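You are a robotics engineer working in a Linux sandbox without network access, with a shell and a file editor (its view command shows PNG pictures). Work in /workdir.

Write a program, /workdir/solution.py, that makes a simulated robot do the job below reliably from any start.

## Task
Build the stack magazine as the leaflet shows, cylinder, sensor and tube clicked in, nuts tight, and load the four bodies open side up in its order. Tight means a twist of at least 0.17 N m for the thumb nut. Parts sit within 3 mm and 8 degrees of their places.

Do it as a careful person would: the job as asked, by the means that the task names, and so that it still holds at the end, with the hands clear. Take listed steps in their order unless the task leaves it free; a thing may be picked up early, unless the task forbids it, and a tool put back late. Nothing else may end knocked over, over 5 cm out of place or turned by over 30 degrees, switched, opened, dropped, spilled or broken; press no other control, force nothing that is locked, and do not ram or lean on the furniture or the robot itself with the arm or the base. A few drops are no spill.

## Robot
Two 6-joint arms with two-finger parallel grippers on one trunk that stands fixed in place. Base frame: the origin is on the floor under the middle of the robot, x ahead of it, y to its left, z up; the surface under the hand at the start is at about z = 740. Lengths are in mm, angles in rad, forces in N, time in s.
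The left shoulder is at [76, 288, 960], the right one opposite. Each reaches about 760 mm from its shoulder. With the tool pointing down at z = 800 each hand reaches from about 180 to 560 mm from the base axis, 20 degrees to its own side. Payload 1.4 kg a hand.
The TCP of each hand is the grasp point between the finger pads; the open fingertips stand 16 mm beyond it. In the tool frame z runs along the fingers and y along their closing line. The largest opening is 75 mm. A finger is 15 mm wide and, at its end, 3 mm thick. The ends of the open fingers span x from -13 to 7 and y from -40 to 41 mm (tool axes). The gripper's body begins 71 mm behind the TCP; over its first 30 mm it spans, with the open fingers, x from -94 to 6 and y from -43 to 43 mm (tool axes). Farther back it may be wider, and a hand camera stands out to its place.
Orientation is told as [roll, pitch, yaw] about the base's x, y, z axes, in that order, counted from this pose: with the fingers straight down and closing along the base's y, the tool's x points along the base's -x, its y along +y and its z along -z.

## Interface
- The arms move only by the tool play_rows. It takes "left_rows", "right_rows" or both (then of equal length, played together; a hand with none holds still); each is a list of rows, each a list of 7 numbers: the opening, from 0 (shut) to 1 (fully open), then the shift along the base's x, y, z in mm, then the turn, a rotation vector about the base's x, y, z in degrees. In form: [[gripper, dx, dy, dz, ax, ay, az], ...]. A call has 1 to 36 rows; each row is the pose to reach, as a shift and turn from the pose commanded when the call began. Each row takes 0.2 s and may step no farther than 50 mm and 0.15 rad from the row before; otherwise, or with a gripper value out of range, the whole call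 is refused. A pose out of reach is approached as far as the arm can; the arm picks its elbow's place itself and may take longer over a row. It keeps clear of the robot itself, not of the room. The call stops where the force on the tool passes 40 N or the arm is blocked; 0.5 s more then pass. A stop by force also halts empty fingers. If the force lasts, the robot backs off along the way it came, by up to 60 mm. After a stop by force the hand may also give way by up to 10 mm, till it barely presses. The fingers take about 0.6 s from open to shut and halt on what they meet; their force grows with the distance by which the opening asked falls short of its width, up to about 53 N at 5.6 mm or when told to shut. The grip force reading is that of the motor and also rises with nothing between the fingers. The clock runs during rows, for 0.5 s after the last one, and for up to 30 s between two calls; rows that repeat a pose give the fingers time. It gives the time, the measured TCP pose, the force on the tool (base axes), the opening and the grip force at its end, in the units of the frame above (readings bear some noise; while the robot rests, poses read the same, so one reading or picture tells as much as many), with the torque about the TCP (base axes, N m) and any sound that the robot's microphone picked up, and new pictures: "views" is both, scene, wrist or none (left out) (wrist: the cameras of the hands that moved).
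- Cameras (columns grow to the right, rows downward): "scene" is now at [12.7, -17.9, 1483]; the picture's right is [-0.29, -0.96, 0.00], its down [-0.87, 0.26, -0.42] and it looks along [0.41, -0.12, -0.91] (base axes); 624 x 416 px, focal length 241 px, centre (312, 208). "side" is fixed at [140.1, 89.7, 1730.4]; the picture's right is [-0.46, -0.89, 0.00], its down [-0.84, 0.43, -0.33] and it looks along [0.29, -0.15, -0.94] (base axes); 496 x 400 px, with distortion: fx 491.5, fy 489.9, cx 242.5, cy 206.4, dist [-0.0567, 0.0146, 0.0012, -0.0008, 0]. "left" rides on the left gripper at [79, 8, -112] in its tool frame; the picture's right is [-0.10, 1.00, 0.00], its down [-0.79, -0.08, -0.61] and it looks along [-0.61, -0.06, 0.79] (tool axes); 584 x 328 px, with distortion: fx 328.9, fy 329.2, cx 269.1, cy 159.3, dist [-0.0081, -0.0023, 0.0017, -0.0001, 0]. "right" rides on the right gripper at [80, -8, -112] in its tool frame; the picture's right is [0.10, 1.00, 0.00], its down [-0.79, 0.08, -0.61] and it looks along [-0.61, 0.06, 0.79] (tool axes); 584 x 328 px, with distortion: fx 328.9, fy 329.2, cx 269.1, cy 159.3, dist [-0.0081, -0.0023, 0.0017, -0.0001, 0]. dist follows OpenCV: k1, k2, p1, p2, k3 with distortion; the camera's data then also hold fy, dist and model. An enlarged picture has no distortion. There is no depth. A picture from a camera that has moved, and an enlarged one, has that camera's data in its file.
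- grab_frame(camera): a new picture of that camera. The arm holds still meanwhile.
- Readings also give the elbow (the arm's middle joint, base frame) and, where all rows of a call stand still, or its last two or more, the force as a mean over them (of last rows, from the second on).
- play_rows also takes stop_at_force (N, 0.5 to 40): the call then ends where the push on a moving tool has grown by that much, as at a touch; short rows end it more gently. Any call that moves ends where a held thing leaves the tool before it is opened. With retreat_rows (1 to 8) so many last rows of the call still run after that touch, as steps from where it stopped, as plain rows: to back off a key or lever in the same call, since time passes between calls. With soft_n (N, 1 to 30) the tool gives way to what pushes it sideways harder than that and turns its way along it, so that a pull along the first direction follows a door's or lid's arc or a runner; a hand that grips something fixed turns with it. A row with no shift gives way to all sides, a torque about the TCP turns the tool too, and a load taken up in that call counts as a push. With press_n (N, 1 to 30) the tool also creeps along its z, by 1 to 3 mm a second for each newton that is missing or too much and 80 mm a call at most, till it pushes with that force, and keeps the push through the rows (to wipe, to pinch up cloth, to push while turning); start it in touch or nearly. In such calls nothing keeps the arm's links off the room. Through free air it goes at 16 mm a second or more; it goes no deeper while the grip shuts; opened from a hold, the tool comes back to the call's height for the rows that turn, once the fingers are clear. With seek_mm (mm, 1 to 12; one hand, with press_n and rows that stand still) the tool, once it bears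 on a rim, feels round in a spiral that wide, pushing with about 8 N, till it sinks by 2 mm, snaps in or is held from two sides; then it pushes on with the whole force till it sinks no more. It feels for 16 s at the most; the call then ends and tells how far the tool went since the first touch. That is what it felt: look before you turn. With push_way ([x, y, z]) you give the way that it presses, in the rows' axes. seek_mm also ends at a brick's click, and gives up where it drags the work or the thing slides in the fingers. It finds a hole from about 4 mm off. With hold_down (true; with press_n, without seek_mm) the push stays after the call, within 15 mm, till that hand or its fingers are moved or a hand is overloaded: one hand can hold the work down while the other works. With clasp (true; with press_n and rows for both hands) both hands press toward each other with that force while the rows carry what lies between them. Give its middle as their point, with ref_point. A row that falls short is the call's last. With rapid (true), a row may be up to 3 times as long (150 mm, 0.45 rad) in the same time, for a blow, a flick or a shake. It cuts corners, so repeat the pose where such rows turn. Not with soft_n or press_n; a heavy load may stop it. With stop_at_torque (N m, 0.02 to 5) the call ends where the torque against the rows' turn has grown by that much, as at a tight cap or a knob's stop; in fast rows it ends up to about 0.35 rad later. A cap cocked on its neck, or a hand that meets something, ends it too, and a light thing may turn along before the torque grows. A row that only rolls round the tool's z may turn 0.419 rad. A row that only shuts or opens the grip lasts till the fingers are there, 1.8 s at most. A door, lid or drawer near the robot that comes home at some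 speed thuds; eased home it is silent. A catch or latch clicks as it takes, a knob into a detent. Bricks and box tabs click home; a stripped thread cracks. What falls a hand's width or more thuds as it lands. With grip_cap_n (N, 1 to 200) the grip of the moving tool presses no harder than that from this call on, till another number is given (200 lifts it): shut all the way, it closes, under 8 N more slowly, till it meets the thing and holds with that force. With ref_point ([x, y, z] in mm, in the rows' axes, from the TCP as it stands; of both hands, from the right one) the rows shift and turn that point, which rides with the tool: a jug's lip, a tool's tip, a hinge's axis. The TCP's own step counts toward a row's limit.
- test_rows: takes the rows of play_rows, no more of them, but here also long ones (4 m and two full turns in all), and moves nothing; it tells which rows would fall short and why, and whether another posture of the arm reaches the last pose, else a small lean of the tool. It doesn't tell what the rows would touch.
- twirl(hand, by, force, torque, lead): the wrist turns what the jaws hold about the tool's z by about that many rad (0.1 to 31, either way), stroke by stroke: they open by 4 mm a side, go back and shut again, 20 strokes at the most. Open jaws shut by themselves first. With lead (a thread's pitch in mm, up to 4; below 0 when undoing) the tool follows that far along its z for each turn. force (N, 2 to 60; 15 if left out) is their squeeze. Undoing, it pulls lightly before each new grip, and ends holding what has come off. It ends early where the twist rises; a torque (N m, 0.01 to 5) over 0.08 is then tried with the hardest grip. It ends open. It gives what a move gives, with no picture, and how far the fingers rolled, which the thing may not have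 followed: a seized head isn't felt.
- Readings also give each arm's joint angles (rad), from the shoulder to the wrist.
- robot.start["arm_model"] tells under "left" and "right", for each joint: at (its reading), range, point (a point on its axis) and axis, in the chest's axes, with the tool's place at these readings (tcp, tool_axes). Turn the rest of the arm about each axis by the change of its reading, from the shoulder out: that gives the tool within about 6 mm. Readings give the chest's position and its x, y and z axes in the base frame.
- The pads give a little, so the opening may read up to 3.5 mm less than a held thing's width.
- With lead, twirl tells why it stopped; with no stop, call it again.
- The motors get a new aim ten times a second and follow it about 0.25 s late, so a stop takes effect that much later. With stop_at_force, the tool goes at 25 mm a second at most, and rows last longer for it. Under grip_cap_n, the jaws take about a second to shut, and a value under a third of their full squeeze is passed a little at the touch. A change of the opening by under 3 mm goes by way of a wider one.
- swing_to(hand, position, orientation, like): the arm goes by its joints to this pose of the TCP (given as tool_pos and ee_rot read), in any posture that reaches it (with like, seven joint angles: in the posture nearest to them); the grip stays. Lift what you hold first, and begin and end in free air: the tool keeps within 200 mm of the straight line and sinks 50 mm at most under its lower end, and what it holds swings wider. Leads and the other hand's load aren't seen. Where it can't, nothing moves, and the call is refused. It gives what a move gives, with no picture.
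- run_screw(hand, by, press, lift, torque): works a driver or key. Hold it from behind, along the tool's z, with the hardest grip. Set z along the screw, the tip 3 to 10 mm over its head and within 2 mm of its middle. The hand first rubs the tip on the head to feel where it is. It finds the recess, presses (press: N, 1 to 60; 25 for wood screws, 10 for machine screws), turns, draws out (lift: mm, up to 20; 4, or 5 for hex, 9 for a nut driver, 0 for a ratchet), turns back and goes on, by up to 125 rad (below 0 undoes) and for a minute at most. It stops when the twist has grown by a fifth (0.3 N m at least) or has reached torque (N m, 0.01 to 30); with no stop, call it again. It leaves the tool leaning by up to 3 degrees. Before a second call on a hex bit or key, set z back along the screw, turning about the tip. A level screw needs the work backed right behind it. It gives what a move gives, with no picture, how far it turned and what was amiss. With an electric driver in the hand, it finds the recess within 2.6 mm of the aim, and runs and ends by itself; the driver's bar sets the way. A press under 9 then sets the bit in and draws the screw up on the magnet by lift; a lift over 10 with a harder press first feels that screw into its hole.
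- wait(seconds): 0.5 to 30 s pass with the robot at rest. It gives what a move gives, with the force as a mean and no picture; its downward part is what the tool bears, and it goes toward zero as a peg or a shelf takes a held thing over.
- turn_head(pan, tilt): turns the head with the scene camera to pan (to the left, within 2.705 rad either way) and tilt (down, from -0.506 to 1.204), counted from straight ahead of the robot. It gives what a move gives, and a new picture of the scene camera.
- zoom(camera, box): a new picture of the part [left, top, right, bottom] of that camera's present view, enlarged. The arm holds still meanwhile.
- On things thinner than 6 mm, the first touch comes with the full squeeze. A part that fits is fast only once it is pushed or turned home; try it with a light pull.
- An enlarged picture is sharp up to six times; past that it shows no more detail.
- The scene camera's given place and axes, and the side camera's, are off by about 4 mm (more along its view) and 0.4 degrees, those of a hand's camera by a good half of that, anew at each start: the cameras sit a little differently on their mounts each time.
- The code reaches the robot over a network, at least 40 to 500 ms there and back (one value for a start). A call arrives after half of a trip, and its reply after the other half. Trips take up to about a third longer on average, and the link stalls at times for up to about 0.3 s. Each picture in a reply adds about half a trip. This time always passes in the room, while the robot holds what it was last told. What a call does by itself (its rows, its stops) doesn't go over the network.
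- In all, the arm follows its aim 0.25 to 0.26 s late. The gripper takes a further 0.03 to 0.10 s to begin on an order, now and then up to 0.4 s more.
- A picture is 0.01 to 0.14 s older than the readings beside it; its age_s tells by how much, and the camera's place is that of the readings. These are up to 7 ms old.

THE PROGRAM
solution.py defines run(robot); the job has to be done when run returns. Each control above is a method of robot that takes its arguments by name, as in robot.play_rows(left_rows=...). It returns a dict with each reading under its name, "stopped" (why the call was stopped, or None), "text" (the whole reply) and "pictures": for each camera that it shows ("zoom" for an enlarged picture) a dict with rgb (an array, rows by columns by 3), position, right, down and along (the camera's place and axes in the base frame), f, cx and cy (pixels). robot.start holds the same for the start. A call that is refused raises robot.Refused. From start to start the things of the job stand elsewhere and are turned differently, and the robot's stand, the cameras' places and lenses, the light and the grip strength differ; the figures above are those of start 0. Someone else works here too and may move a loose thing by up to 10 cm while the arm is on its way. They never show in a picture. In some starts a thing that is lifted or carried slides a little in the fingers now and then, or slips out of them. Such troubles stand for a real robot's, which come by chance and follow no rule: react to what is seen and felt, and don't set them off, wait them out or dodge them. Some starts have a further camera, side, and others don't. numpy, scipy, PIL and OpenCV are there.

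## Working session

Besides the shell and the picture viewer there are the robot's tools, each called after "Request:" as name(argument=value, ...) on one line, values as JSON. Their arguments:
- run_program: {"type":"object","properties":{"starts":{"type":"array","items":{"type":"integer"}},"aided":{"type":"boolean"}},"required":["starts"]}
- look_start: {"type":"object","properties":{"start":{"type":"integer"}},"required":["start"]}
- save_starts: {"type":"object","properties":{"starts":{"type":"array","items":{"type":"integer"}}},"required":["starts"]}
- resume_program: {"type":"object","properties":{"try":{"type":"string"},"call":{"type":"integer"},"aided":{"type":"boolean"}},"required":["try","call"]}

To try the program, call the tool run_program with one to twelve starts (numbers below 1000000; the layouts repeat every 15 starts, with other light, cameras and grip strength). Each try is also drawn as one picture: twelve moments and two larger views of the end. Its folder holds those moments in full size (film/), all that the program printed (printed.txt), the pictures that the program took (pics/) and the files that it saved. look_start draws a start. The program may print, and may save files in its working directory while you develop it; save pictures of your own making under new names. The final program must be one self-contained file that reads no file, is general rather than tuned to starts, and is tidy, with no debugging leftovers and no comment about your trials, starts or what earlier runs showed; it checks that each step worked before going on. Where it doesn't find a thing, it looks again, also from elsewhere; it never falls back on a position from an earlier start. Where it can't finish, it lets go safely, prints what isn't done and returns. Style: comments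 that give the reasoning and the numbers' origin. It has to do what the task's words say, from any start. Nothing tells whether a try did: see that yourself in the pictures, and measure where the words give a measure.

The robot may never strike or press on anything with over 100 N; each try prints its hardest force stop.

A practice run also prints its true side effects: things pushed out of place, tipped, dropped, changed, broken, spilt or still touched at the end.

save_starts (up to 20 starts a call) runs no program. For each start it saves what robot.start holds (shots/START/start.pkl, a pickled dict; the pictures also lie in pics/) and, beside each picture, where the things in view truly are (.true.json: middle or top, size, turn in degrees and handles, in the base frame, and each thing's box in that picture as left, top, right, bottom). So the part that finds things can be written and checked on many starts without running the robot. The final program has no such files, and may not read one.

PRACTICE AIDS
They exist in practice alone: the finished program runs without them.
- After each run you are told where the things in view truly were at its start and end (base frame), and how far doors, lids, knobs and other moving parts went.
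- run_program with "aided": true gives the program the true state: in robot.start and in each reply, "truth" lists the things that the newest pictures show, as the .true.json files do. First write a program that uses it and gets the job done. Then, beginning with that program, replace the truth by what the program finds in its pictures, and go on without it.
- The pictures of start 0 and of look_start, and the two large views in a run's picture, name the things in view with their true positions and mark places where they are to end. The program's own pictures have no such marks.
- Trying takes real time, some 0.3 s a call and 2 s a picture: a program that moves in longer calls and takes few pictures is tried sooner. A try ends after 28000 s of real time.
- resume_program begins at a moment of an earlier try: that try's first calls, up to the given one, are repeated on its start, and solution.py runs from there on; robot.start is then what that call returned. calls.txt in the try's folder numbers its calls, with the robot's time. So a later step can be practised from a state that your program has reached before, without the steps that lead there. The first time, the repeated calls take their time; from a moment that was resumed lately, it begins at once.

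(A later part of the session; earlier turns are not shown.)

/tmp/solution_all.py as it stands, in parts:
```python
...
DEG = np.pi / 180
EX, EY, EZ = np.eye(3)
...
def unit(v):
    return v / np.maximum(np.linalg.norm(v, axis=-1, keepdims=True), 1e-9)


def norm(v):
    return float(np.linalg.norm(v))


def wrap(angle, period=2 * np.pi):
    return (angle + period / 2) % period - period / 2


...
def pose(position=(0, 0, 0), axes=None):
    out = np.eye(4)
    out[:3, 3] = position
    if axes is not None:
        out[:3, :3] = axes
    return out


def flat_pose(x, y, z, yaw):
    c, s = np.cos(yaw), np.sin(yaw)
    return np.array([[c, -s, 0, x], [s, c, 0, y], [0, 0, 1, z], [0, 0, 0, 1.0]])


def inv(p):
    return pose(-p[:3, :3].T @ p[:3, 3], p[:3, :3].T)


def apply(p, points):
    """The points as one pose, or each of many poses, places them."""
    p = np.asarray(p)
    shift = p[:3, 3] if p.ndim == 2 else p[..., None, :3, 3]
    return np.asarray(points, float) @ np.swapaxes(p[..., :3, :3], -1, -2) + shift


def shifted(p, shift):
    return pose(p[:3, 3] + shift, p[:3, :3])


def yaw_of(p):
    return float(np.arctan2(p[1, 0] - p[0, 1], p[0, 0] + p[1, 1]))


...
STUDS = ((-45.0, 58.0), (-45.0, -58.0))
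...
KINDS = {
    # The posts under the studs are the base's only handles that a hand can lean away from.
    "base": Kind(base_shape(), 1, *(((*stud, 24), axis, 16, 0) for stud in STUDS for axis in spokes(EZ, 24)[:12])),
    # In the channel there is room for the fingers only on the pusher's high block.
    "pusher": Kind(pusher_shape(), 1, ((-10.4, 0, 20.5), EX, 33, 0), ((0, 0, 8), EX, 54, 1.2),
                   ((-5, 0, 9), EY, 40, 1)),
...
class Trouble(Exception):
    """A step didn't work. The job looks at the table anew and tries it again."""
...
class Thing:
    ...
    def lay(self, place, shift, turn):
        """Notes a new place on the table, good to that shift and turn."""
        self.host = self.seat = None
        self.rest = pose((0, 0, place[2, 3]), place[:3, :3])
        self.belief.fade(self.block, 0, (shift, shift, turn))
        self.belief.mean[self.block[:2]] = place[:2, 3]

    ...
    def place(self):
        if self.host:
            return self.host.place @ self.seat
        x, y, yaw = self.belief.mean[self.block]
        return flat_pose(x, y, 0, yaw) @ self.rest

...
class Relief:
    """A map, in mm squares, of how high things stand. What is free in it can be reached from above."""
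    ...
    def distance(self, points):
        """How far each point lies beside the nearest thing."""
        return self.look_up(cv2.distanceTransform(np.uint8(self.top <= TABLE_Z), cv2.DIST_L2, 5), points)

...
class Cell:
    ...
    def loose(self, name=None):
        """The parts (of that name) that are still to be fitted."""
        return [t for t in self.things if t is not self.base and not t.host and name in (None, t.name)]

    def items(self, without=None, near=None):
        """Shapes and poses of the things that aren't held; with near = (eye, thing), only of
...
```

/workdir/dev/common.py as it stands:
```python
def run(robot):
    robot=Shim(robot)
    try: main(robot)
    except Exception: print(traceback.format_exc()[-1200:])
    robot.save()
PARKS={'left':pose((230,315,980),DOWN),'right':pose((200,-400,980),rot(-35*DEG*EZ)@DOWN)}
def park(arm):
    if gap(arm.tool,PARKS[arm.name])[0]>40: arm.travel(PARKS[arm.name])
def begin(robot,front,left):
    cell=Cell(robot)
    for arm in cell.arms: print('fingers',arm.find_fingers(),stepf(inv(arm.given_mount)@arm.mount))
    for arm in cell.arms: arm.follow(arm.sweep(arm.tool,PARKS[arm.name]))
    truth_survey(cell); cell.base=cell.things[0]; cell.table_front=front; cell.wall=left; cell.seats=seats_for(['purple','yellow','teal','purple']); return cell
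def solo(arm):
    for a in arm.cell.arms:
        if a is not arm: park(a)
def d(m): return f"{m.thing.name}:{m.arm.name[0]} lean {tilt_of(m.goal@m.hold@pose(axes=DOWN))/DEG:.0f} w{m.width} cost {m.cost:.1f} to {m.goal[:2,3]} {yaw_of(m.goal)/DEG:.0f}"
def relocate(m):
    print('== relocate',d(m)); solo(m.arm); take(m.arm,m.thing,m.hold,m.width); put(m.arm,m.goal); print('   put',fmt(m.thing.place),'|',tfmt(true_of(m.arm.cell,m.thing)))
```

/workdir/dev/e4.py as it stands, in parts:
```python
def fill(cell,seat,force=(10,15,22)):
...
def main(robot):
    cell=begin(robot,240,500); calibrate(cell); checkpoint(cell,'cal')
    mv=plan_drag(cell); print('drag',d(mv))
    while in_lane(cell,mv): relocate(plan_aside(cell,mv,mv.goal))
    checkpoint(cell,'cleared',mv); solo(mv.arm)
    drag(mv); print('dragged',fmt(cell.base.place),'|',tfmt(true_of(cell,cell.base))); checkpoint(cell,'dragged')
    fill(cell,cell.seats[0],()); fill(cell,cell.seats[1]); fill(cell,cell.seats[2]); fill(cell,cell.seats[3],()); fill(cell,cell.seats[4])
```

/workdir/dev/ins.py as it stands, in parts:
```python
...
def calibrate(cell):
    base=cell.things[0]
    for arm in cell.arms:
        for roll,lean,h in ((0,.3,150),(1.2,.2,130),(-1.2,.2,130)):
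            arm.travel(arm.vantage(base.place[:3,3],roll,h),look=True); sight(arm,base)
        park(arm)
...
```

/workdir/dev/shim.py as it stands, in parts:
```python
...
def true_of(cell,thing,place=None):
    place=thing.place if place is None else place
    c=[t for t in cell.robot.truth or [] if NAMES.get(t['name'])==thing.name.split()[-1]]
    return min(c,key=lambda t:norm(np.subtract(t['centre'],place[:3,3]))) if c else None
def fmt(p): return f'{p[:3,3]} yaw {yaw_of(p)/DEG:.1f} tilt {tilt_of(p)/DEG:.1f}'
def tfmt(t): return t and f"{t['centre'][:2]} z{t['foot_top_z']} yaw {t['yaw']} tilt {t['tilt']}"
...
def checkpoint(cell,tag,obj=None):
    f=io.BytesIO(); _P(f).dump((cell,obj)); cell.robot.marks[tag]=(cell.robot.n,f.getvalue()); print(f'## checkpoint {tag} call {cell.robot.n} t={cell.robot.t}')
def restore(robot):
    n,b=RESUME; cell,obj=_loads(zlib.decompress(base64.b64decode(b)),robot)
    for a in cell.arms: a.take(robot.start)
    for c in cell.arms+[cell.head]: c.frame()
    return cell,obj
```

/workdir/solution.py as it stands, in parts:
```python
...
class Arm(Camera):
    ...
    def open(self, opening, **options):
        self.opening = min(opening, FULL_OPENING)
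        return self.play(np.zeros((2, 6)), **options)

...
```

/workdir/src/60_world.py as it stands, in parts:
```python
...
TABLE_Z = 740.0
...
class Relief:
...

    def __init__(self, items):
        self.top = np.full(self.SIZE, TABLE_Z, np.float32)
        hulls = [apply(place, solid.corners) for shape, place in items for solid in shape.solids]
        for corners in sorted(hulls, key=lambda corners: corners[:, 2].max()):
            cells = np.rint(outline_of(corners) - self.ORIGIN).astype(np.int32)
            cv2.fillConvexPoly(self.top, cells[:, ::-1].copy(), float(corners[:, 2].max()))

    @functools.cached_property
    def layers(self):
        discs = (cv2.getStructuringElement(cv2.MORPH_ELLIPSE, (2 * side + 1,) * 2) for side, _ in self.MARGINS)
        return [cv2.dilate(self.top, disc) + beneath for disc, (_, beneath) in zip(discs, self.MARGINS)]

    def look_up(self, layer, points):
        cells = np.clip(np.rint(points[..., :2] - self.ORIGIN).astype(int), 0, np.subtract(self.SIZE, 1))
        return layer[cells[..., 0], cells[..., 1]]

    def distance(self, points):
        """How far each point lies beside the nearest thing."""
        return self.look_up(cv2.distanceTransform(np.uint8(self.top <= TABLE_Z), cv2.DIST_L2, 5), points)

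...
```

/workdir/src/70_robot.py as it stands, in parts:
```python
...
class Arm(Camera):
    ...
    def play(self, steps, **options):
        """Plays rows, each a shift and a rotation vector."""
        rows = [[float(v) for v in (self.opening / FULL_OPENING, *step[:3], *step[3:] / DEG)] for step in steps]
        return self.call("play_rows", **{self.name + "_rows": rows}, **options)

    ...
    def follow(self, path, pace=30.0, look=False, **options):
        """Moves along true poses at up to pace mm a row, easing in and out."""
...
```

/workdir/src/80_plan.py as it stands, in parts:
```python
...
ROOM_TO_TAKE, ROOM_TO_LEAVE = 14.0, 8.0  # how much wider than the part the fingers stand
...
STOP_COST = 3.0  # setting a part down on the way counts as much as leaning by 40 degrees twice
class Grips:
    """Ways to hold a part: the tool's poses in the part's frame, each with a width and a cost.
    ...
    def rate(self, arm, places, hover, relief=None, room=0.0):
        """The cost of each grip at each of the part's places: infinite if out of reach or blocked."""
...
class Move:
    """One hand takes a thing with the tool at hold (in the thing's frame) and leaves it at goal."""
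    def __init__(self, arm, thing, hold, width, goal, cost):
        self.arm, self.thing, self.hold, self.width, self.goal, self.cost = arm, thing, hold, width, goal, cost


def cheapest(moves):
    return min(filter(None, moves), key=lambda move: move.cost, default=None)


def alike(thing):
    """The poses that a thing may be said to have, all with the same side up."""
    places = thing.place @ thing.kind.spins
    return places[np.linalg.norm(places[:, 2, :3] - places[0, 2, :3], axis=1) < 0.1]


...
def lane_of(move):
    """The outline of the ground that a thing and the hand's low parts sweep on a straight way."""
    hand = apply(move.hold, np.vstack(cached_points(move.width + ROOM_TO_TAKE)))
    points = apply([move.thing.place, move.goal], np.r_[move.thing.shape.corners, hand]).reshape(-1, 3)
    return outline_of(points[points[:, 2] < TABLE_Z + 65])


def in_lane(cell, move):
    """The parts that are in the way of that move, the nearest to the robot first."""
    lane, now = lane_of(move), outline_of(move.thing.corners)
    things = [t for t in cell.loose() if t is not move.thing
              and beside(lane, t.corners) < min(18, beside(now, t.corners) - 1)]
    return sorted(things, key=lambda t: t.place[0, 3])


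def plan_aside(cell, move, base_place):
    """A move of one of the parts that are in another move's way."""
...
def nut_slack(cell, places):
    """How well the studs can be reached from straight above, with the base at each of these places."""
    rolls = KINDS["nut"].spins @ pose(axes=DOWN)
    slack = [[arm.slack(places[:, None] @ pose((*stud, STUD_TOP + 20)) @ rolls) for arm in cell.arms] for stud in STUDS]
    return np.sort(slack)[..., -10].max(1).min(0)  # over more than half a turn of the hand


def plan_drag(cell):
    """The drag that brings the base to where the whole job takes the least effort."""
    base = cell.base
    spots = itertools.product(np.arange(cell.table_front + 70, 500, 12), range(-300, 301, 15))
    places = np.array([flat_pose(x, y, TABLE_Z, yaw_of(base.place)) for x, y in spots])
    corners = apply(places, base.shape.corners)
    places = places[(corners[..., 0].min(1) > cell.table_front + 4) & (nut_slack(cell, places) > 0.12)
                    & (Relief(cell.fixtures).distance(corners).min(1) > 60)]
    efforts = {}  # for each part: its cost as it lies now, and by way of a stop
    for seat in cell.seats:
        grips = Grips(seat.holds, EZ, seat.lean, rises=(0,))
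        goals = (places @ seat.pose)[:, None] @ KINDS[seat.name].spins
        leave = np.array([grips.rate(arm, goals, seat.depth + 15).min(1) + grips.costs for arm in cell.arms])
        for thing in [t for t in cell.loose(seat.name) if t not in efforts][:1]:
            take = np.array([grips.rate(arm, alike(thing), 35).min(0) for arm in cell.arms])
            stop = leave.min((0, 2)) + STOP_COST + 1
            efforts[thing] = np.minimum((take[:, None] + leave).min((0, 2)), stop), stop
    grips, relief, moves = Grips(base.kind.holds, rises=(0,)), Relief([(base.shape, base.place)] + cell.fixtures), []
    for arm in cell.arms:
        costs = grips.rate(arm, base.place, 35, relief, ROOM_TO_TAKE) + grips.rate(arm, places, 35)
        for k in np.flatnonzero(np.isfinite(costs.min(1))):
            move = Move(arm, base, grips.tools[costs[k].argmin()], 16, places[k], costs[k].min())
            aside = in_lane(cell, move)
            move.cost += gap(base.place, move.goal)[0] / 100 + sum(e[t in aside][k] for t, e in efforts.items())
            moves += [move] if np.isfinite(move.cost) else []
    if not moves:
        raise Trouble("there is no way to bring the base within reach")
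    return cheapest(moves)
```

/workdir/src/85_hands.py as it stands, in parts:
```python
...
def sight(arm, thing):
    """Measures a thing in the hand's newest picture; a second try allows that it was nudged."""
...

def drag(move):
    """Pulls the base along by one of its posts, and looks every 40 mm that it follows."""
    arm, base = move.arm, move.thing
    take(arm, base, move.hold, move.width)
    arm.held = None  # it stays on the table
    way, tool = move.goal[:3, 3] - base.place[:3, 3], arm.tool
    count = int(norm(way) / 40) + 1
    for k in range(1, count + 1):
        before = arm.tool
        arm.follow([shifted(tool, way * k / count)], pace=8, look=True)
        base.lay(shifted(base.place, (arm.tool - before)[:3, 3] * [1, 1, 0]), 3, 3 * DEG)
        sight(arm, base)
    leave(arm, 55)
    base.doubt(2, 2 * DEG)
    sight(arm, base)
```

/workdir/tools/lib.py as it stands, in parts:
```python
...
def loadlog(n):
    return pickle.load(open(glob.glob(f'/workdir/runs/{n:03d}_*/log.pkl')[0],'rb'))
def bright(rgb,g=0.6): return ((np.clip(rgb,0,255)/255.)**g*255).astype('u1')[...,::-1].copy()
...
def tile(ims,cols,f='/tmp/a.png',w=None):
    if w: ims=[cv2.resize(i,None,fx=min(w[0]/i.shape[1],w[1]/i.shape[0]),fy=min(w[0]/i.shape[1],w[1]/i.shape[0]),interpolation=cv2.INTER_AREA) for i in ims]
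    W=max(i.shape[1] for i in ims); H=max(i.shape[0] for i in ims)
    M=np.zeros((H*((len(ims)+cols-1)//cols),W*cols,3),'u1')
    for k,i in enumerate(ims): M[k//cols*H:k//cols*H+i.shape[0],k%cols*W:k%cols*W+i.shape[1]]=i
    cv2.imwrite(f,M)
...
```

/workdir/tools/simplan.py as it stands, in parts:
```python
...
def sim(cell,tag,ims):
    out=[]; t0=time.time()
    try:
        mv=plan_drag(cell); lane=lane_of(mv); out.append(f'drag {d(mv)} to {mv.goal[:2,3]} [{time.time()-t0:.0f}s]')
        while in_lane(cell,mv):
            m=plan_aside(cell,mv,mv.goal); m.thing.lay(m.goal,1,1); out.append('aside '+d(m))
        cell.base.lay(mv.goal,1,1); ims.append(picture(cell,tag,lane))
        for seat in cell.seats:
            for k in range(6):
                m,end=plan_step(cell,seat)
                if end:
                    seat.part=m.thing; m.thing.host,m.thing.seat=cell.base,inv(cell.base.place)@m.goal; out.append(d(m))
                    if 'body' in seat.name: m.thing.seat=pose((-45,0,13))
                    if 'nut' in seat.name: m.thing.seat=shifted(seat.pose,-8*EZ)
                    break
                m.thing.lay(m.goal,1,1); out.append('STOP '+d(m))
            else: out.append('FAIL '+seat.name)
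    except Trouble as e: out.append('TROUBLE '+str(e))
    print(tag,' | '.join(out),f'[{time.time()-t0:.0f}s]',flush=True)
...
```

Request:
run_program(starts=[1], aided=true)

```text
start 1: the program ran to its end; ended at 117 s after 35 calls; force stops 0; side effects: mg base is still touched; picture: runs/017_start1/film.png
truly, at the start (base frame, mm): magazine base middle [501.0, 109.0, 771.0], turned 85.0 degrees; pusher block middle [329.0, 312.0, 751.0], turned 146.0 degrees; tube bridge middle [305.0, 72.0, 747.0], turned -5.0 degrees; wide-bore cylinder body middle [498.0, -380.0, 752.0], turned -73.0 degrees; wide-bore cylinder body middle [323.0, -239.0, 752.0], turned 119.0 degrees; wide-bore cylinder body middle [390.0, -364.0, 752.0], turned -37.0 degrees; wide-bore cylinder body middle [367.0, -158.0, 752.0], turned -22.0 degrees; feed cylinder middle [464.0, 302.0, 756.0], turned -22.0 degrees; light sensor middle [381.0, 206.0, 761.0], turned 57.0 degrees; thumb nut middle [315.0, 228.0, 746.0], turned -33.0 degrees; thumb nut middle [315.0, -47.0, 746.0], turned 121.0 degrees; stack tube middle [449.0, -138.0, 782.0], turned 127.0 degrees; magazine leaflet middle [738.0, 90.0, 873.0], turned -97.0 degrees
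truly, at the end (base frame, mm): magazine base middle [485.0, 103.0, 772.0], turned 78.0 degrees; pusher block middle [329.0, 312.0, 751.0], turned 146.0 degrees; tube bridge middle [321.0, -392.0, 747.0], turned -160.0 degrees; wide-bore cylinder body middle [498.0, -380.0, 752.0], turned -73.0 degrees; wide-bore cylinder body middle [323.0, -239.0, 752.0], turned 119.0 degrees; wide-bore cylinder body middle [390.0, -364.0, 752.0], turned -37.0 degrees; wide-bore cylinder body middle [367.0, -158.0, 752.0], turned -22.0 degrees; feed cylinder middle [464.0, 302.0, 756.0], turned -22.0 degrees; light sensor middle [264.0, -116.0, 761.0], turned 101.0 degrees; thumb nut middle [315.0, 228.0, 746.0], turned -33.0 degrees; thumb nut middle [315.0, -47.0, 746.0], turned 121.0 degrees; stack tube middle [449.0, -138.0, 782.0], turned 127.0 degrees; magazine leaflet middle [738.0, 90.0, 873.0], turned -97.0 degrees
 left base sup 0.99 len 521 innov [-0.53 -1.42 -0.18] [-0.06 -0.06  0.04]
    [9] fit right base sup 0.97 len 780 innov [8.25 1.31 4.87] [ 0.07 -1.74  0.72]
    [10] fit right base sup 0.99 len 396 innov [ 0.8  -0.04  1.21] [-0.09 -0.    0.08]
    [11] fit right base sup 0.94 len 1077 innov [-0.25 -0.65 -0.16] [ 0.04 -0.21 -0.05]
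## checkpoint cal call 12 t=49.7
drag base:l lean 0 w16 cost 13.3 to [406. 105.] 85
== relocate bridge:r lean 0 w56 cost 4.2 to [ 315. -390.] -160
    [13] fit right bridge sup 0.97 len 349 innov [-2.35  0.47  0.65] [ 0.15 -0.01  0.15]
    [14] fit right bridge sup 1.00 len 261 innov [-0.04 -0.2  -0.21] [ 0.03  0.03 -0.05]
    [15] fit right bridge sup 0.96 len 249 innov [ 0.2  -0.06 -0.03] [ 0.01  0.03 -0.01]
    [19] held bridge doubt 1 sup 0.97 len 207 change [ 0.43  0.03 -0.92] [-0.07 -0.4   0.22] sd [0.1  0.23 0.32]
    [22] fit right bridge sup 0.97 len 352 innov [ 0.44 -0.31 -2.77] [ 0.13 -0.1   0.06]
   put [ 314.23 -391.25  740.  ] yaw -159.7 tilt 0.0 | [321.0, -392.0] z[740.0, 754.0] yaw -160.0 tilt 0
== relocate sensor:l lean 0 w24 cost 3.9 to [ 265. -120.] 100
    [24] fit left sensor sup 0.86 len 81 innov [-0.25  2.81 -0.82] [-0.02 -0.03  0.08]
    [25] fit left sensor sup 0.88 len 80 innov [-0.21 -0.41 -0.6 ] [-0.01 -0.05 -0.08]
    [28] held sensor doubt 1 sup 0.93 len 55 change [-0.35 -0.09 -0.1 ] [ 0.15 -0.79 -0.12] sd [0.18 0.35 0.63]
    [31] fit left sensor sup 0.93 len 85 innov [-0.77 -0.74  0.97] [0.11 0.08 0.75]
   put [ 265.42 -119.17  740.  ] yaw 100.7 tilt 0.0 | [264.0, -116.0] z[740.0, 782.0] yaw 101.0 tilt 0
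## checkpoint cleared call 31 t=104.2
    [32] fit left base sup 0.95 len 325 innov [ 0.53 -0.05  0.4 ] [-0.01 -0.07  0.23]
    [33] fit left base sup 0.97 len 250 innov [ 0.41  0.82 -0.22] [0.   0.02 0.03]
    [35] fit left base sup 0.28 len 83 innov [-4.56 -1.98  0.1 ] [-0.01  0.03 -2.07]
    [35] fit left base sup 0.30 len 93 innov [-6.32 -3.43 -0.  ] [ 0.02  0.01 -4.36]
Traceback (most recent call last):
  File "solution.py", line 1556, in run
    try: main(robot)
         ~~~~^^^^^^^
  File "solution.py", line 1645, in main
    drag(mv); print('dragged',fmt(cell.base.place),'|',tfmt(true_of(cell,cell.base))); checkpoint(cell,'dragged')
    ~~~~^^^^
  File "solution.py", line 1482, in drag
    sight(arm, base)
    ~~~~~^^^^^^^^^^^
  File "solution.py", line 1398, in sight
    raise Trouble(f"the {thing.name} isn't where it was expected")
<run_path>.Trouble: the base isn't where it was expected
```

```bash
cd /workdir && export OMP_NUM_THREADS=1 && python3 - <<'E'
exec(open('tools/lib.py').read())
st,log,m=loadlog(17); ims=[]
for n,k,r in log[31:]:
    b=[t for t in r.get('truth') or [] if t['name']=='magazine base']
    print(n,len(k.get('left_rows',[])),np.round(k['left_rows'][-1],1),r['left_tool_pos'],r['left_ee_rot'],r['left_wrist_force'],r['left_moment'],r['left_gripper_width'],b and (b[0]['centre'],b[0]['yaw'],b[0]['tilt'],b[0]['foot_top_z']))
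    if r.get('pictures'): ims.append(bright(r['pictures']['left']['rgb'],0.8))
tile(ims,3)
E
grep -n "drag\|base" runs/005_start8/printed.txt runs/006_start9/printed.txt | head -10; grep -n "def run" -A40 runs/006_start9/solution.py | head -70
```

```text
play_rows 28 [   0.4  183.8  188.4   29.4   -1.    -7.3 -135.1] [439.4, 60.6, 831.5] [0.04, -0.035, -2.206] [-1.4, 0.5, -0.3] [-0.01, 0.0, 0.03] 30.1 ([501.0, 109.0, 771.0], 85.0, 0, [740.0, 803.0])
play_rows 8 [  0.4   0.9   0.2 -57.1   0.2   0.1  -0.1] [439.8, 61.3, 774.7] [0.04, -0.035, -2.206] [-0.3, -0.6, 0.8] [0.01, 0.03, 0.02] 30.1 ([501.0, 109.0, 771.0], 85.0, 0, [740.0, 803.0])
play_rows 2 [0. 0. 0. 0. 0. 0. 0.] [440.0, 61.6, 774.2] [0.037, -0.033, -2.21] [-1.2, -1.1, 0.5] [-0.16, -0.19, -0.04] 15.4 ([501.0, 109.0, 771.0], 85.0, 0, [740.0, 803.0])
play_rows 8 [  0.  -32.5  -1.7  -0.4  -0.    0.1  -0. ] [415.7, 60.7, 774.3] [0.052, -0.003, -2.255] [6.3, -2.2, 0.3] [0.49, 0.33, -0.34] 15.5 ([485.0, 103.0, 772.0], 78.0, 0, [740.0, 803.0])
runs/005_start8/printed.txt:4:drag t 7.9 pos [476.6  70.4 773.2] err [ 0.6 -9.1  1.2] [-1.8 -0.5 -0.8] F [2.4, -8.6, 0.0] M [0.76, -0.17, -0.09] w 15.9 54.2 None
runs/005_start8/printed.txt:5:[{'name': 'magazine base', 'centre': [519.0, 11.0, 771.0], 'size': [244.0, 140.0, 63.0], 'yaw': -103.0, 'tilt': 0, 'foot_top_z': [740.0, 803.0]}]
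runs/005_start8/printed.txt:6:drag t 9.3 pos [474.3 100.4 772.9] err [ 3.3 -9.1  0.9] [-1.7 -1.  -1.4] F [4.1, -8.8, 0.7] M [0.76, -0.07, -0.13] w 15.9 54.0 None
runs/005_start8/printed.txt:7:[{'name': 'magazine base', 'centre': [507.0, 34.0, 771.0], 'size': [244.0, 140.0, 63.0], 'yaw': -112.0, 'tilt': 0, 'foot_top_z': [740.0, 803.0]}]
runs/005_start8/printed.txt:8:drag t 10.7 pos [471.  132.1 772.9] err [ 5.  -7.4  0.9] [-1.4 -1.2 -0.6] F [5.2, -6.9, 0.0] M [0.67, -0.04, -0.02] w 15.9 54.1 None
runs/005_start8/printed.txt:9:[{'name': 'magazine base', 'centre': [494.0, 62.0, 771.0], 'size': [244.0, 140.0, 63.0], 'yaw': -121.0, 'tilt': 0, 'foot_top_z': [740.0, 803.0]}]
runs/005_start8/printed.txt:10:drag t 12.1 pos [466.7 162.5 772.1] err [ 5.7 -7.   0.1] [-1.1 -1.6 -0.5] F [4.2, -7.1, -0.3] M [0.8, -0.19, -0.14] w 15.7 53.8 None
runs/005_start8/printed.txt:11:[{'name': 'magazine base', 'centre': [486.0, 90.0, 771.0], 'size': [244.0, 140.0, 63.0], 'yaw': -125.0, 'tilt': 0, 'foot_top_z': [740.0, 803.0]}]
runs/005_start8/printed.txt:13:[{'name': 'magazine base', 'centre': [481.0, 93.0, 771.0], 'size': [244.0, 140.0, 63.0], 'yaw': -128.0, 'tilt': 0, 'foot_top_z': [740.0, 803.0]}]
runs/005_start8/printed.txt:15:[{'name': 'magazine base', 'centre': [480.0, 94.0, 771.0], 'size': [244.0, 140.0, 63.0], 'yaw': -129.0, 'tilt': 0, 'foot_top_z': [740.0, 803.0]}]
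40:def run(robot):
41-    b=B(robot)
42-    b.go('right',[250,-520,1000],[0,0,0])
43-    r=b.call('turn_head',pan=0.0,tilt=0.95)
44-    p=r['pictures']['scene']
45-    P=np.array([330,-20,1080.]); v=P+[0,80,0]-p['position']; v/=np.linalg.norm(v)
46-    z=np.array([0,-1.,0]); z-=v*(v@z); z/=np.linalg.norm(z)
47-    for x in (v,-v,np.cross(z,v),-np.cross(z,v)):
48-        R=np.c_[x,np.cross(z,x),z]
49-        try: r=b.call('swing_to',hand='left',position=list(P),orientation=list(R2rpy(R)))
50-        except robot.Refused as e: print(e); continue
51-        for g in (1,0):
52-            b.rel('left',[0,0,0],g=g); b.show('left')
53-            u,w=proj(p,P+[0,85,0])
54-            b.call('zoom',camera='scene',box=[u-120,w-80,u+120,w+80])
55-    b.save()
```

View /tmp/a.png

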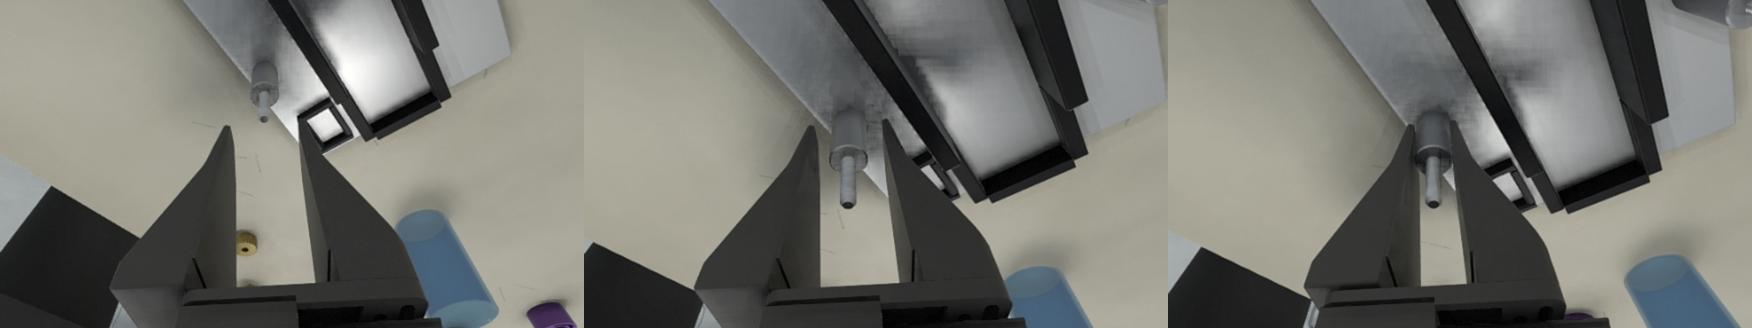

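```bash
cd /workdir && export OMP_NUM_THREADS=1 && python3 - <<'E'
p='src/80_plan.py'; s=open(p).read()
s=s[:s.index('def plan_drag')]+'''def towed(place, post, way):
    """The base's pose after one post has been pulled by way; it swings in behind like a trailer.

    Its friction against turning acts as if it stood on a ring of 45 mm radius.
    """
    lever = place[:3, :3] @ (*post, 0)
    angle = wrap(np.arctan2(lever[1], lever[0]) - np.arctan2(way[1], way[0]))
    left = 2 * np.arctan(np.tan(angle / 2) * np.exp(-norm(way) * norm(post) / (45 ** 2 + norm(post) ** 2)))
    return shifted(place, lever + way) @ flat_pose(0, 0, 0, left - angle) @ pose((-post[0], -post[1], 0))


def efforts_at(cell, places):
    """What each part costs with the base at each of these places: as it lies now, and set aside."""
    efforts = {}
    for seat in (seat for seat in cell.seats if not seat.part):
        grips = Grips(seat.holds, EZ, seat.lean, rises=(0,))
        goals = (places @ seat.pose)[:, None] @ KINDS[seat.name].spins
        leave = np.array([grips.rate(arm, goals, seat.depth + 15).min(1) + grips.costs for arm in cell.arms])
        for thing in [t for t in cell.loose(seat.name) if t not in efforts][:1]:
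            take = np.array([grips.rate(arm, alike(thing), 35).min(0) for arm in cell.arms])
            stop = leave.min((0, 2)) + STOP_COST + 1
            efforts[thing] = np.minimum((take[:, None] + leave).min((0, 2)), stop), stop
    return efforts


def plan_drag(cell):
    """The drag that brings the base to where the job takes the least effort; None if it may stay."""
    base = cell.base
    post = min(STUDS, key=lambda post: apply(base.place, (*post, 0))[0])
    ways = np.array([(0, 0, 0), *itertools.product(range(-260, 21, 12), range(-300, 301, 15), [0])], float)
    ways = ways[ways @ base.place[:3, :3] @ (*post, 0) >= 0]  # a trailer can't be pushed
    places = np.array([towed(base.place, post, way) for way in ways])
    corners = apply(places, base.shape.corners)
    room = np.minimum(corners[..., 0].min(1) - cell.table_front, Relief(cell.fixtures).distance(corners).min(1) - 60)
    # Less is asked of the place where it stands than of one to aim at, as a drag ends a little off.
    spare = np.where(ways.any(1), 1, 0)
    good = (room > -20 + 22 * spare) & (nut_slack(cell, places) > 0.08 + 0.05 * spare)
    ways, places = ways[good], places[good]
    efforts = efforts_at(cell, places)
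    moves = [Move(None, base, None, 0, base.place, sum(e[0][0] for e in efforts.values()) - 2)] if good[0] else []
    grips = Grips([hold for hold in base.kind.holds if hold[0][:2] == post], rises=(0,))
    relief = Relief([(t.shape, t.place) for t in cell.things if t not in cell.loose()] + cell.fixtures)
    for arm in cell.arms:
        costs = grips.rate(arm, base.place, 35, relief, ROOM_TO_TAKE) + grips.rate(arm, places, 35)
        for k in np.flatnonzero(np.isfinite(costs.min(1)) & ways.any(1)):
            move = Move(arm, base, grips.tools[costs[k].argmin()], 16, places[k], costs[k].min())
            count = int(norm(ways[k]) / 20) + 1
            move.path = [towed(base.place, post, ways[k] * step / count) for step in range(count + 1)]
            aside = in_lane(cell, move)
            move.cost += norm(ways[k]) / 100 + sum(e[t in aside][k] for t, e in efforts.items())
            moves.append(move)
    if not moves or cheapest(moves).cost == np.inf:
        raise Trouble("there is no way to bring the base within reach")
    return cheapest(moves) if cheapest(moves).arm else None
'''
s=s.replace('''= arm, thing, hold, width, goal, cost
''','''= arm, thing, hold, width, goal, cost
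        self.path = [thing.place, goal]
''').replace("apply([move.thing.place, move.goal], np.r_","apply(move.path, np.r_").replace("sweep on a straight way","sweep along a move's path")
open(p,'w').write(s)
p='src/85_hands.py'; s=open(p).read()
s=s[:s.index('def drag')]+'''def drag(move):
    """Pulls the base along by a post; of a long way, only the first 100 mm."""
    arm, base = move.arm, move.thing
    path = move.path if len(move.path) < 9 else move.path[:6]
    take(arm, base, move.hold, move.width)
    arm.held = None  # it stays on the table
    tools = [place @ inv(path[0]) @ arm.tool for place in path[1:]]
    # The soft arm trails its aim by 9 mm under the base's friction.
    lead = 9 * unit((tools[-1] - arm.tool)[:3, 3])
    arm.follow(tools + [shifted(tools[-1], lead)], pace=8)
    arm.play([np.r_[-lead, 0, 0, 0]])
    base.lay(path[-1], 5, 5 * DEG)
    leave(arm, 70)
    sight(arm, base)
'''
open(p,'w').write(s)
p='tools/simplan.py'; s=open(p).read()
s=s.replace("to {mv.goal[:2,3]} [","to {mv.goal[:2,3].round()} {yaw_of(mv.goal)/DEG:.0f} [").replace("        for seat in cell.seats:","        again=plan_drag(cell); out.append('AGAIN '+d(again) if again else '')\n        for seat in cell.seats:")
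open(p,'w').write(s)
p='dev/e4.py'; s=open(p).read()
a=s.index("    mv=plan_drag"); b=s.index("    fill(cell,cell.seats[0]")
s=s[:a]+'''    while (mv:=plan_drag(cell)):
        print('drag',d(mv))
        while in_lane(cell,mv): relocate(plan_aside(cell,mv,mv.goal))
        checkpoint(cell,'cleared',mv); solo(mv.arm)
        drag(mv); print('dragged',fmt(cell.base.place),'|',tfmt(true_of(cell,cell.base))); checkpoint(cell,'dragged')
'''+s[b:]
s=s.replace("cell=begin(robot,240,500); calibrate(cell); checkpoint(cell,'cal')","cell,_=restore(robot)")
open(p,'w').write(s)
E
(python3 tools/simplan.py /tmp/a.png 0 1 2 3 4 5 6 7 > /tmp/p1.txt 2>&1 &  python3 tools/simplan.py /tmp/b.png 8 9 10 11 12 13 14 > /tmp/p2.txt 2>&1; wait); cat /tmp/p1.txt /tmp/p2.txt | sed 's/ | /|/g; s/([0-2]\.[0-9])//g; s/|[a-z ]*:[lr]\(0\|5\|10\)\b//g'
python3 tools/resume.py 17 cleared && tools/build.sh dev/shim.py dev/state.py dev/common.py dev/ins.py dev/e4.py
```

```text
0 drag base:l0(13.1) to [412.  15.] -44 [6s](3.9)(3.6)| [19s]
1 drag base:l0(12.3) to [396.  92.] 58 [4s](4.0)(3.8)| [11s]
2 drag base:r0(9.9) to [459. -60.] 70 [5s](3.8)||pusher:l15|sensor:l15|bridge:l20 [13s]
3 drag base:l0(11.3) to [453.  23.] -29 [3s](4.0)||cylind:l25 [6s]
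4 drag base:r25(29.0) to [451.  37.] -69 [1s](4.0)(4.4)||STOP pusher:l45(8.0)|STOP cylind:l0(4.6)|STOP sensor:l35(6.5)|purple:r15|teal b:r30|purple:r15 [10s]
5 drag base:l0(16.6) to [412.  11.] -44 [4s](4.0)(4.0)||STOP cylind:l35(9.8) [15s]
6 drag base:l20(29.8) to [454.  58.] -72 [1s](4.0)(4.3)|aside sensor:l25(5.8)||STOP cylind:l5(4.7)|STOP nut:r0(4.6)|STOP tube:r35(6.5)|purple:r20|yellow:r20|teal b:r20|purple:r20 [10s]
7 drag base:l0(13.3) to [391.  -7.] -49 [4s](3.7)(4.3)||cylind:l20|STOP purple:r40(6.3) [17s]
8 drag base:l0(10.0) to [423.   6.] -51 [4s](3.8)| [9s]
9 drag base:l20(23.3) to [489.  22.] -34 [1s](3.8)|aside pusher:l20(4.1)||cylind:l20|STOP nut:r0(4.6)|purple:r15|yellow:r35|teal b:r15|purple:r15 [8s]
10 drag base:l0(16.5) to [426.  35.] -45 [5s](3.7)(3.9)||STOP cylind:l15(4.2)|cylind:r15 [18s]
11 drag base:l0(23.0) to [437. 126.] 39 [2s](3.8)(3.9)(4.4)||cylind:l15|STOP nut:r25(5.3)|teal b:r20 [11s]
12 drag base:l0(12.7) to [420.  -4.] -27 [4s](3.8)|aside cylind:r30(10.0)| [14s]
13 drag base:r15(23.1) to [441.  50.] 41 [3s](3.8)(4.0)(3.9)(4.0)||purple:r25 [16s]
14 drag base:l0(15.8) to [394.  42.] 65 [3s](3.7)(4.0)(3.9)| [11s]
/workdir/runs/017_start1 call 31
```

View /tmp/a.png

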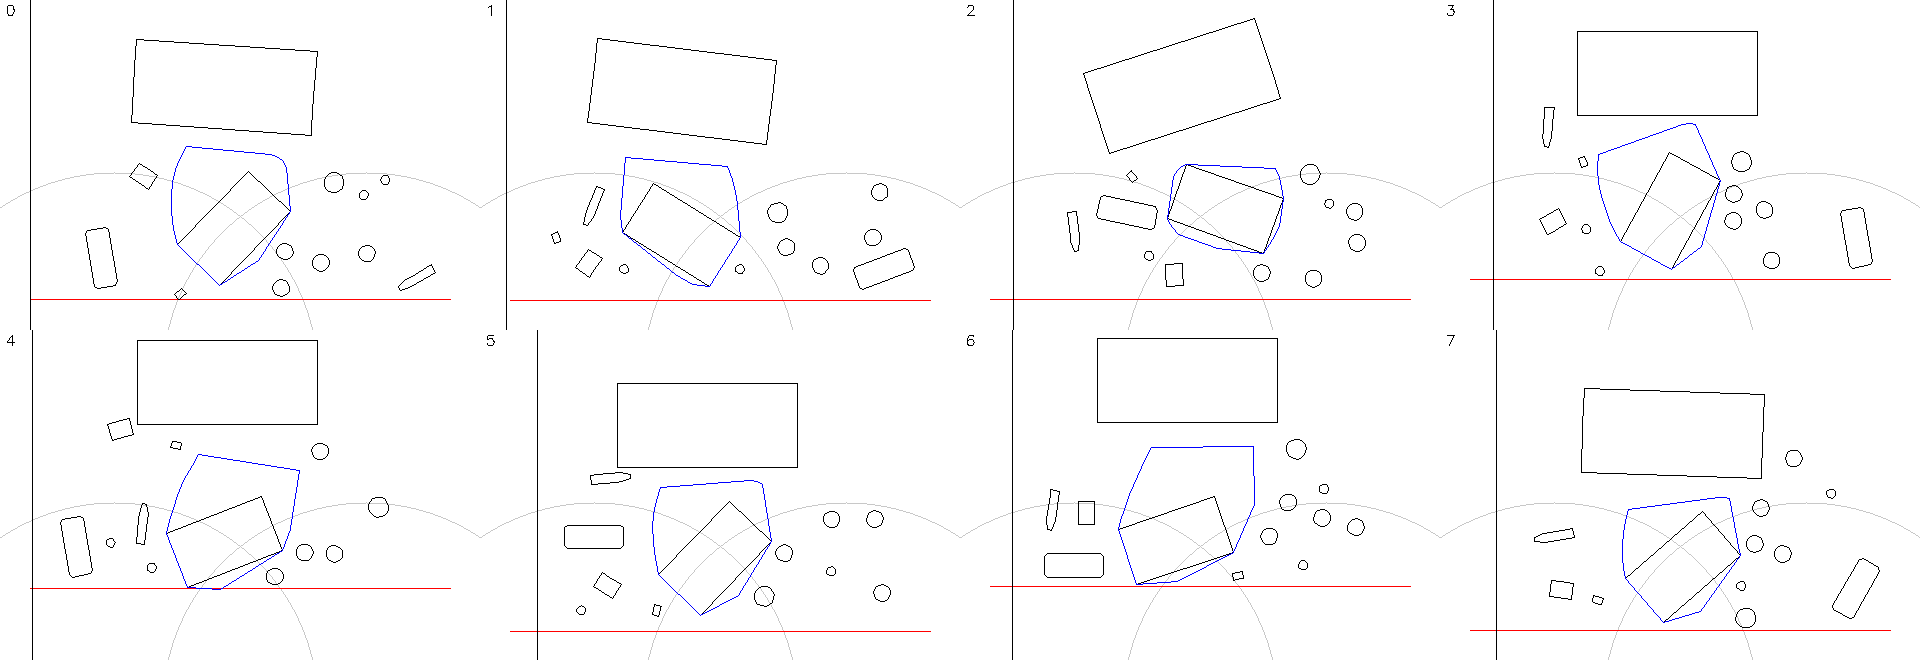

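```bash
cd /workdir && export OMP_NUM_THREADS=1 && python3 - <<'E'
p='src/60_world.py'; s=open(p).read()
s=s.replace('''    def look_up(''','''    @functools.cached_property
    def distances(self):
        return cv2.distanceTransform(np.uint8(self.top <= TABLE_Z), cv2.DIST_L2, 5)

    def look_up(''').replace("self.look_up(cv2.distanceTransform(np.uint8(self.top <= TABLE_Z), cv2.DIST_L2, 5), points)","self.look_up(self.distances, points)")
open(p,'w').write(s)
p='src/80_plan.py'; s=open(p).read()
s=s.replace('''    corners = apply(places, base.shape.corners)
    room = np.minimum(corners[..., 0].min(1) - cell.table_front, Relief(cell.fixtures).distance(corners).min(1) - 60)
''','''    corners, fixtures = apply(places, base.shape.corners), Relief(cell.fixtures)
    room = np.minimum(corners[..., 0].min(1) - cell.table_front, fixtures.distance(corners).min(1) - 60)
''').replace('''            moves.append(move)
''','''            room = fixtures.distance(apply(move.path, base.shape.corners)).min(1)
            if room.min() > min(35, room[0] - 3):  # its far corner swings out toward the leaflet
                moves.append(move)
''')
open(p,'w').write(s)
E
tools/build.sh dev/shim.py dev/state.py dev/common.py dev/ins.py dev/e4.py
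```

```text
(no output)
```

Request:
resume_program(try="runs/017_start1", call=31, aided=true)

```text
start 1: the program ran to its end; ended at 317 s after 79 calls; force stops 0; side effects: mg nut0 is still touched; picture: runs/018_start1/film.png
truly, at the start (base frame, mm): magazine base middle [501.0, 109.0, 771.0], turned 85.0 degrees; pusher block middle [329.0, 312.0, 751.0], turned 146.0 degrees; tube bridge middle [305.0, 72.0, 747.0], turned -5.0 degrees; wide-bore cylinder body middle [498.0, -380.0, 752.0], turned -73.0 degrees; wide-bore cylinder body middle [323.0, -239.0, 752.0], turned 119.0 degrees; wide-bore cylinder body middle [390.0, -364.0, 752.0], turned -37.0 degrees; wide-bore cylinder body middle [367.0, -158.0, 752.0], turned -22.0 degrees; feed cylinder middle [464.0, 302.0, 756.0], turned -22.0 degrees; light sensor middle [381.0, 206.0, 761.0], turned 57.0 degrees; thumb nut middle [315.0, 228.0, 746.0], turned -33.0 degrees; thumb nut middle [315.0, -47.0, 746.0], turned 121.0 degrees; stack tube middle [449.0, -138.0, 782.0], turned 127.0 degrees; magazine leaflet middle [738.0, 90.0, 873.0], turned -97.0 degrees
truly, at the end (base frame, mm): magazine base middle [389.0, 89.0, 771.0], turned 50.0 degrees; pusher block middle [392.0, 91.0, 763.0], turned 51.0 degrees; tube bridge middle [361.0, 55.0, 785.0], turned 50.0 degrees; wide-bore cylinder body middle [498.0, -380.0, 752.0], turned -73.0 degrees; wide-bore cylinder body middle [323.0, -239.0, 752.0], turned 119.0 degrees; wide-bore cylinder body middle [390.0, -364.0, 752.0], turned -37.0 degrees; wide-bore cylinder body middle [367.0, -158.0, 752.0], turned -22.0 degrees; feed cylinder middle [430.0, 139.0, 774.0], turned 50.0 degrees; light sensor middle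 [299.0, 37.0, 765.0], turned 50.0 degrees; thumb nut middle [316.0, 90.0, 813.0], turned 49.0 degrees; thumb nut middle [315.0, -47.0, 746.0], turned 121.0 degrees; stack tube middle [449.0, -138.0, 782.0], turned 127.0 degrees; magazine leaflet middle [738.0, 90.0, 873.0], turned -97.0 degrees
[-0.02, 0.02, 0.03] w 55.8 gf 57.9 stop None {}
press6 False [-0.12 -0.79 -1.33] [-0.19  0.39 -0.2 ]
[95 t=273.2]  right tool [360.8   53.64 794.51] F [2.3, 2.7, 7.2] M [-0.08, 0.37, 0.05] w 55.8 gf 57.8 stop None {}
    [97] fit right base sup 0.76 len 554 innov [ 0.09 -0.68  0.34] [-0.04  0.03 -0.01]
    [97] fit right bridge sup 0.97 len 249 innov [ 0.51 -0.12  0.01] [0.02 0.09 0.  ]
TRUE [361.0, 55.0] z[778.0, 792.0] yaw 50.0 tilt 0 believed [359.44  54.83 778.  ] yaw 50.1 tilt 0.0 base [389.0, 89.0] z[740.0, 803.0] yaw 50.0 tilt 0
## checkpoint bridge done call 97 t=276.9
===== nut:l lean 0 w22 cost 0.2 to [314.92  92.  ] 50
    [100] fit left nut sup 0.90 len 72 innov [-2.28  0.83 -0.3 ] [0.01 0.01 0.02]
    [101] fit left nut sup 0.72 len 55 innov [-0.13  0.09 -0.46] [-0.01  0.01 -0.01]
[102 t=292.3] took left tool [312.71 229.98 758.05] F [0.9, -0.6, 1.0] M [0.01, 0.0, -0.01] w 20.9 gf 58.1 stop None {}
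    [104] held nut doubt 1 sup 0.68 len 41 change [-0.15  0.01 -0.09] [-0.    0.08 -0.  ] sd [0.53 0.28 0.68]
    [104] fit left base sup 0.80 len 280 innov [-1.95 -0.33 -0.09] [ 0.    0.09 -0.41]
    [105] fit left base sup 0.84 len 287 innov [0.51 0.03 0.03] [-0.01  0.11  0.01]
    [106] fit left base sup 0.59 len 205 innov [0.09 0.1  0.13] [-0.01  0.06  0.12]
    [107] fit left base sup 0.83 len 283 innov [ 0.42  0.1  -0.08] [-0.    0.07  0.  ]
    [108] fit left base sup 0.84 len 287 innov [ 0.4   0.08 -0.02] [-0.    0.08  0.01]
    [109] fit left base sup 0.82 len 289 innov [ 0.21 -0.05  0.11] [-0.01  0.08  0.  ]
    [110] fit left base sup 0.84 len 291 innov [ 0.45 -0.15  0.14] [-0.    0.09  0.04]
Traceback (most recent call last):
  File "solution.py", line 1589, in run
    try: main(robot)
         ~~~~^^^^^^^
  File "solution.py", line 1680, in main
    fill(cell,cell.seats[0],()); fill(cell,cell.seats[1]); fill(cell,cell.seats[2]); fill(cell,cell.seats[3],()); fill(cell,cell.seats[4])
                                                                                                                  ~~~~^^^^^^^^^^^^^^^^^^^^
  File "solution.py", line 1662, in fill
    line_up(arm,base,shifted(S,(seat.depth+2.5)*EZ),thing.shape.corners*[1,1,0]*(len(thing.kind.spins)<3),seat.play)
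    ~~~~~~~^^^^^^^^^^^^^^^^^^^^^^^^^^^^^^^^^^^^^^^^^^^^^^^^^^^^^^^^^^^^^^^^^^^^^^^^^^^^^^^^^^^^^^^^^^^^^^^^^^^^^^^^^
  File "solution.py", line 1501, in line_up
    raise Trouble(f"the {arm.held.name} can't be lined up")
<run_path>.Trouble: the nut can't be lined up
```

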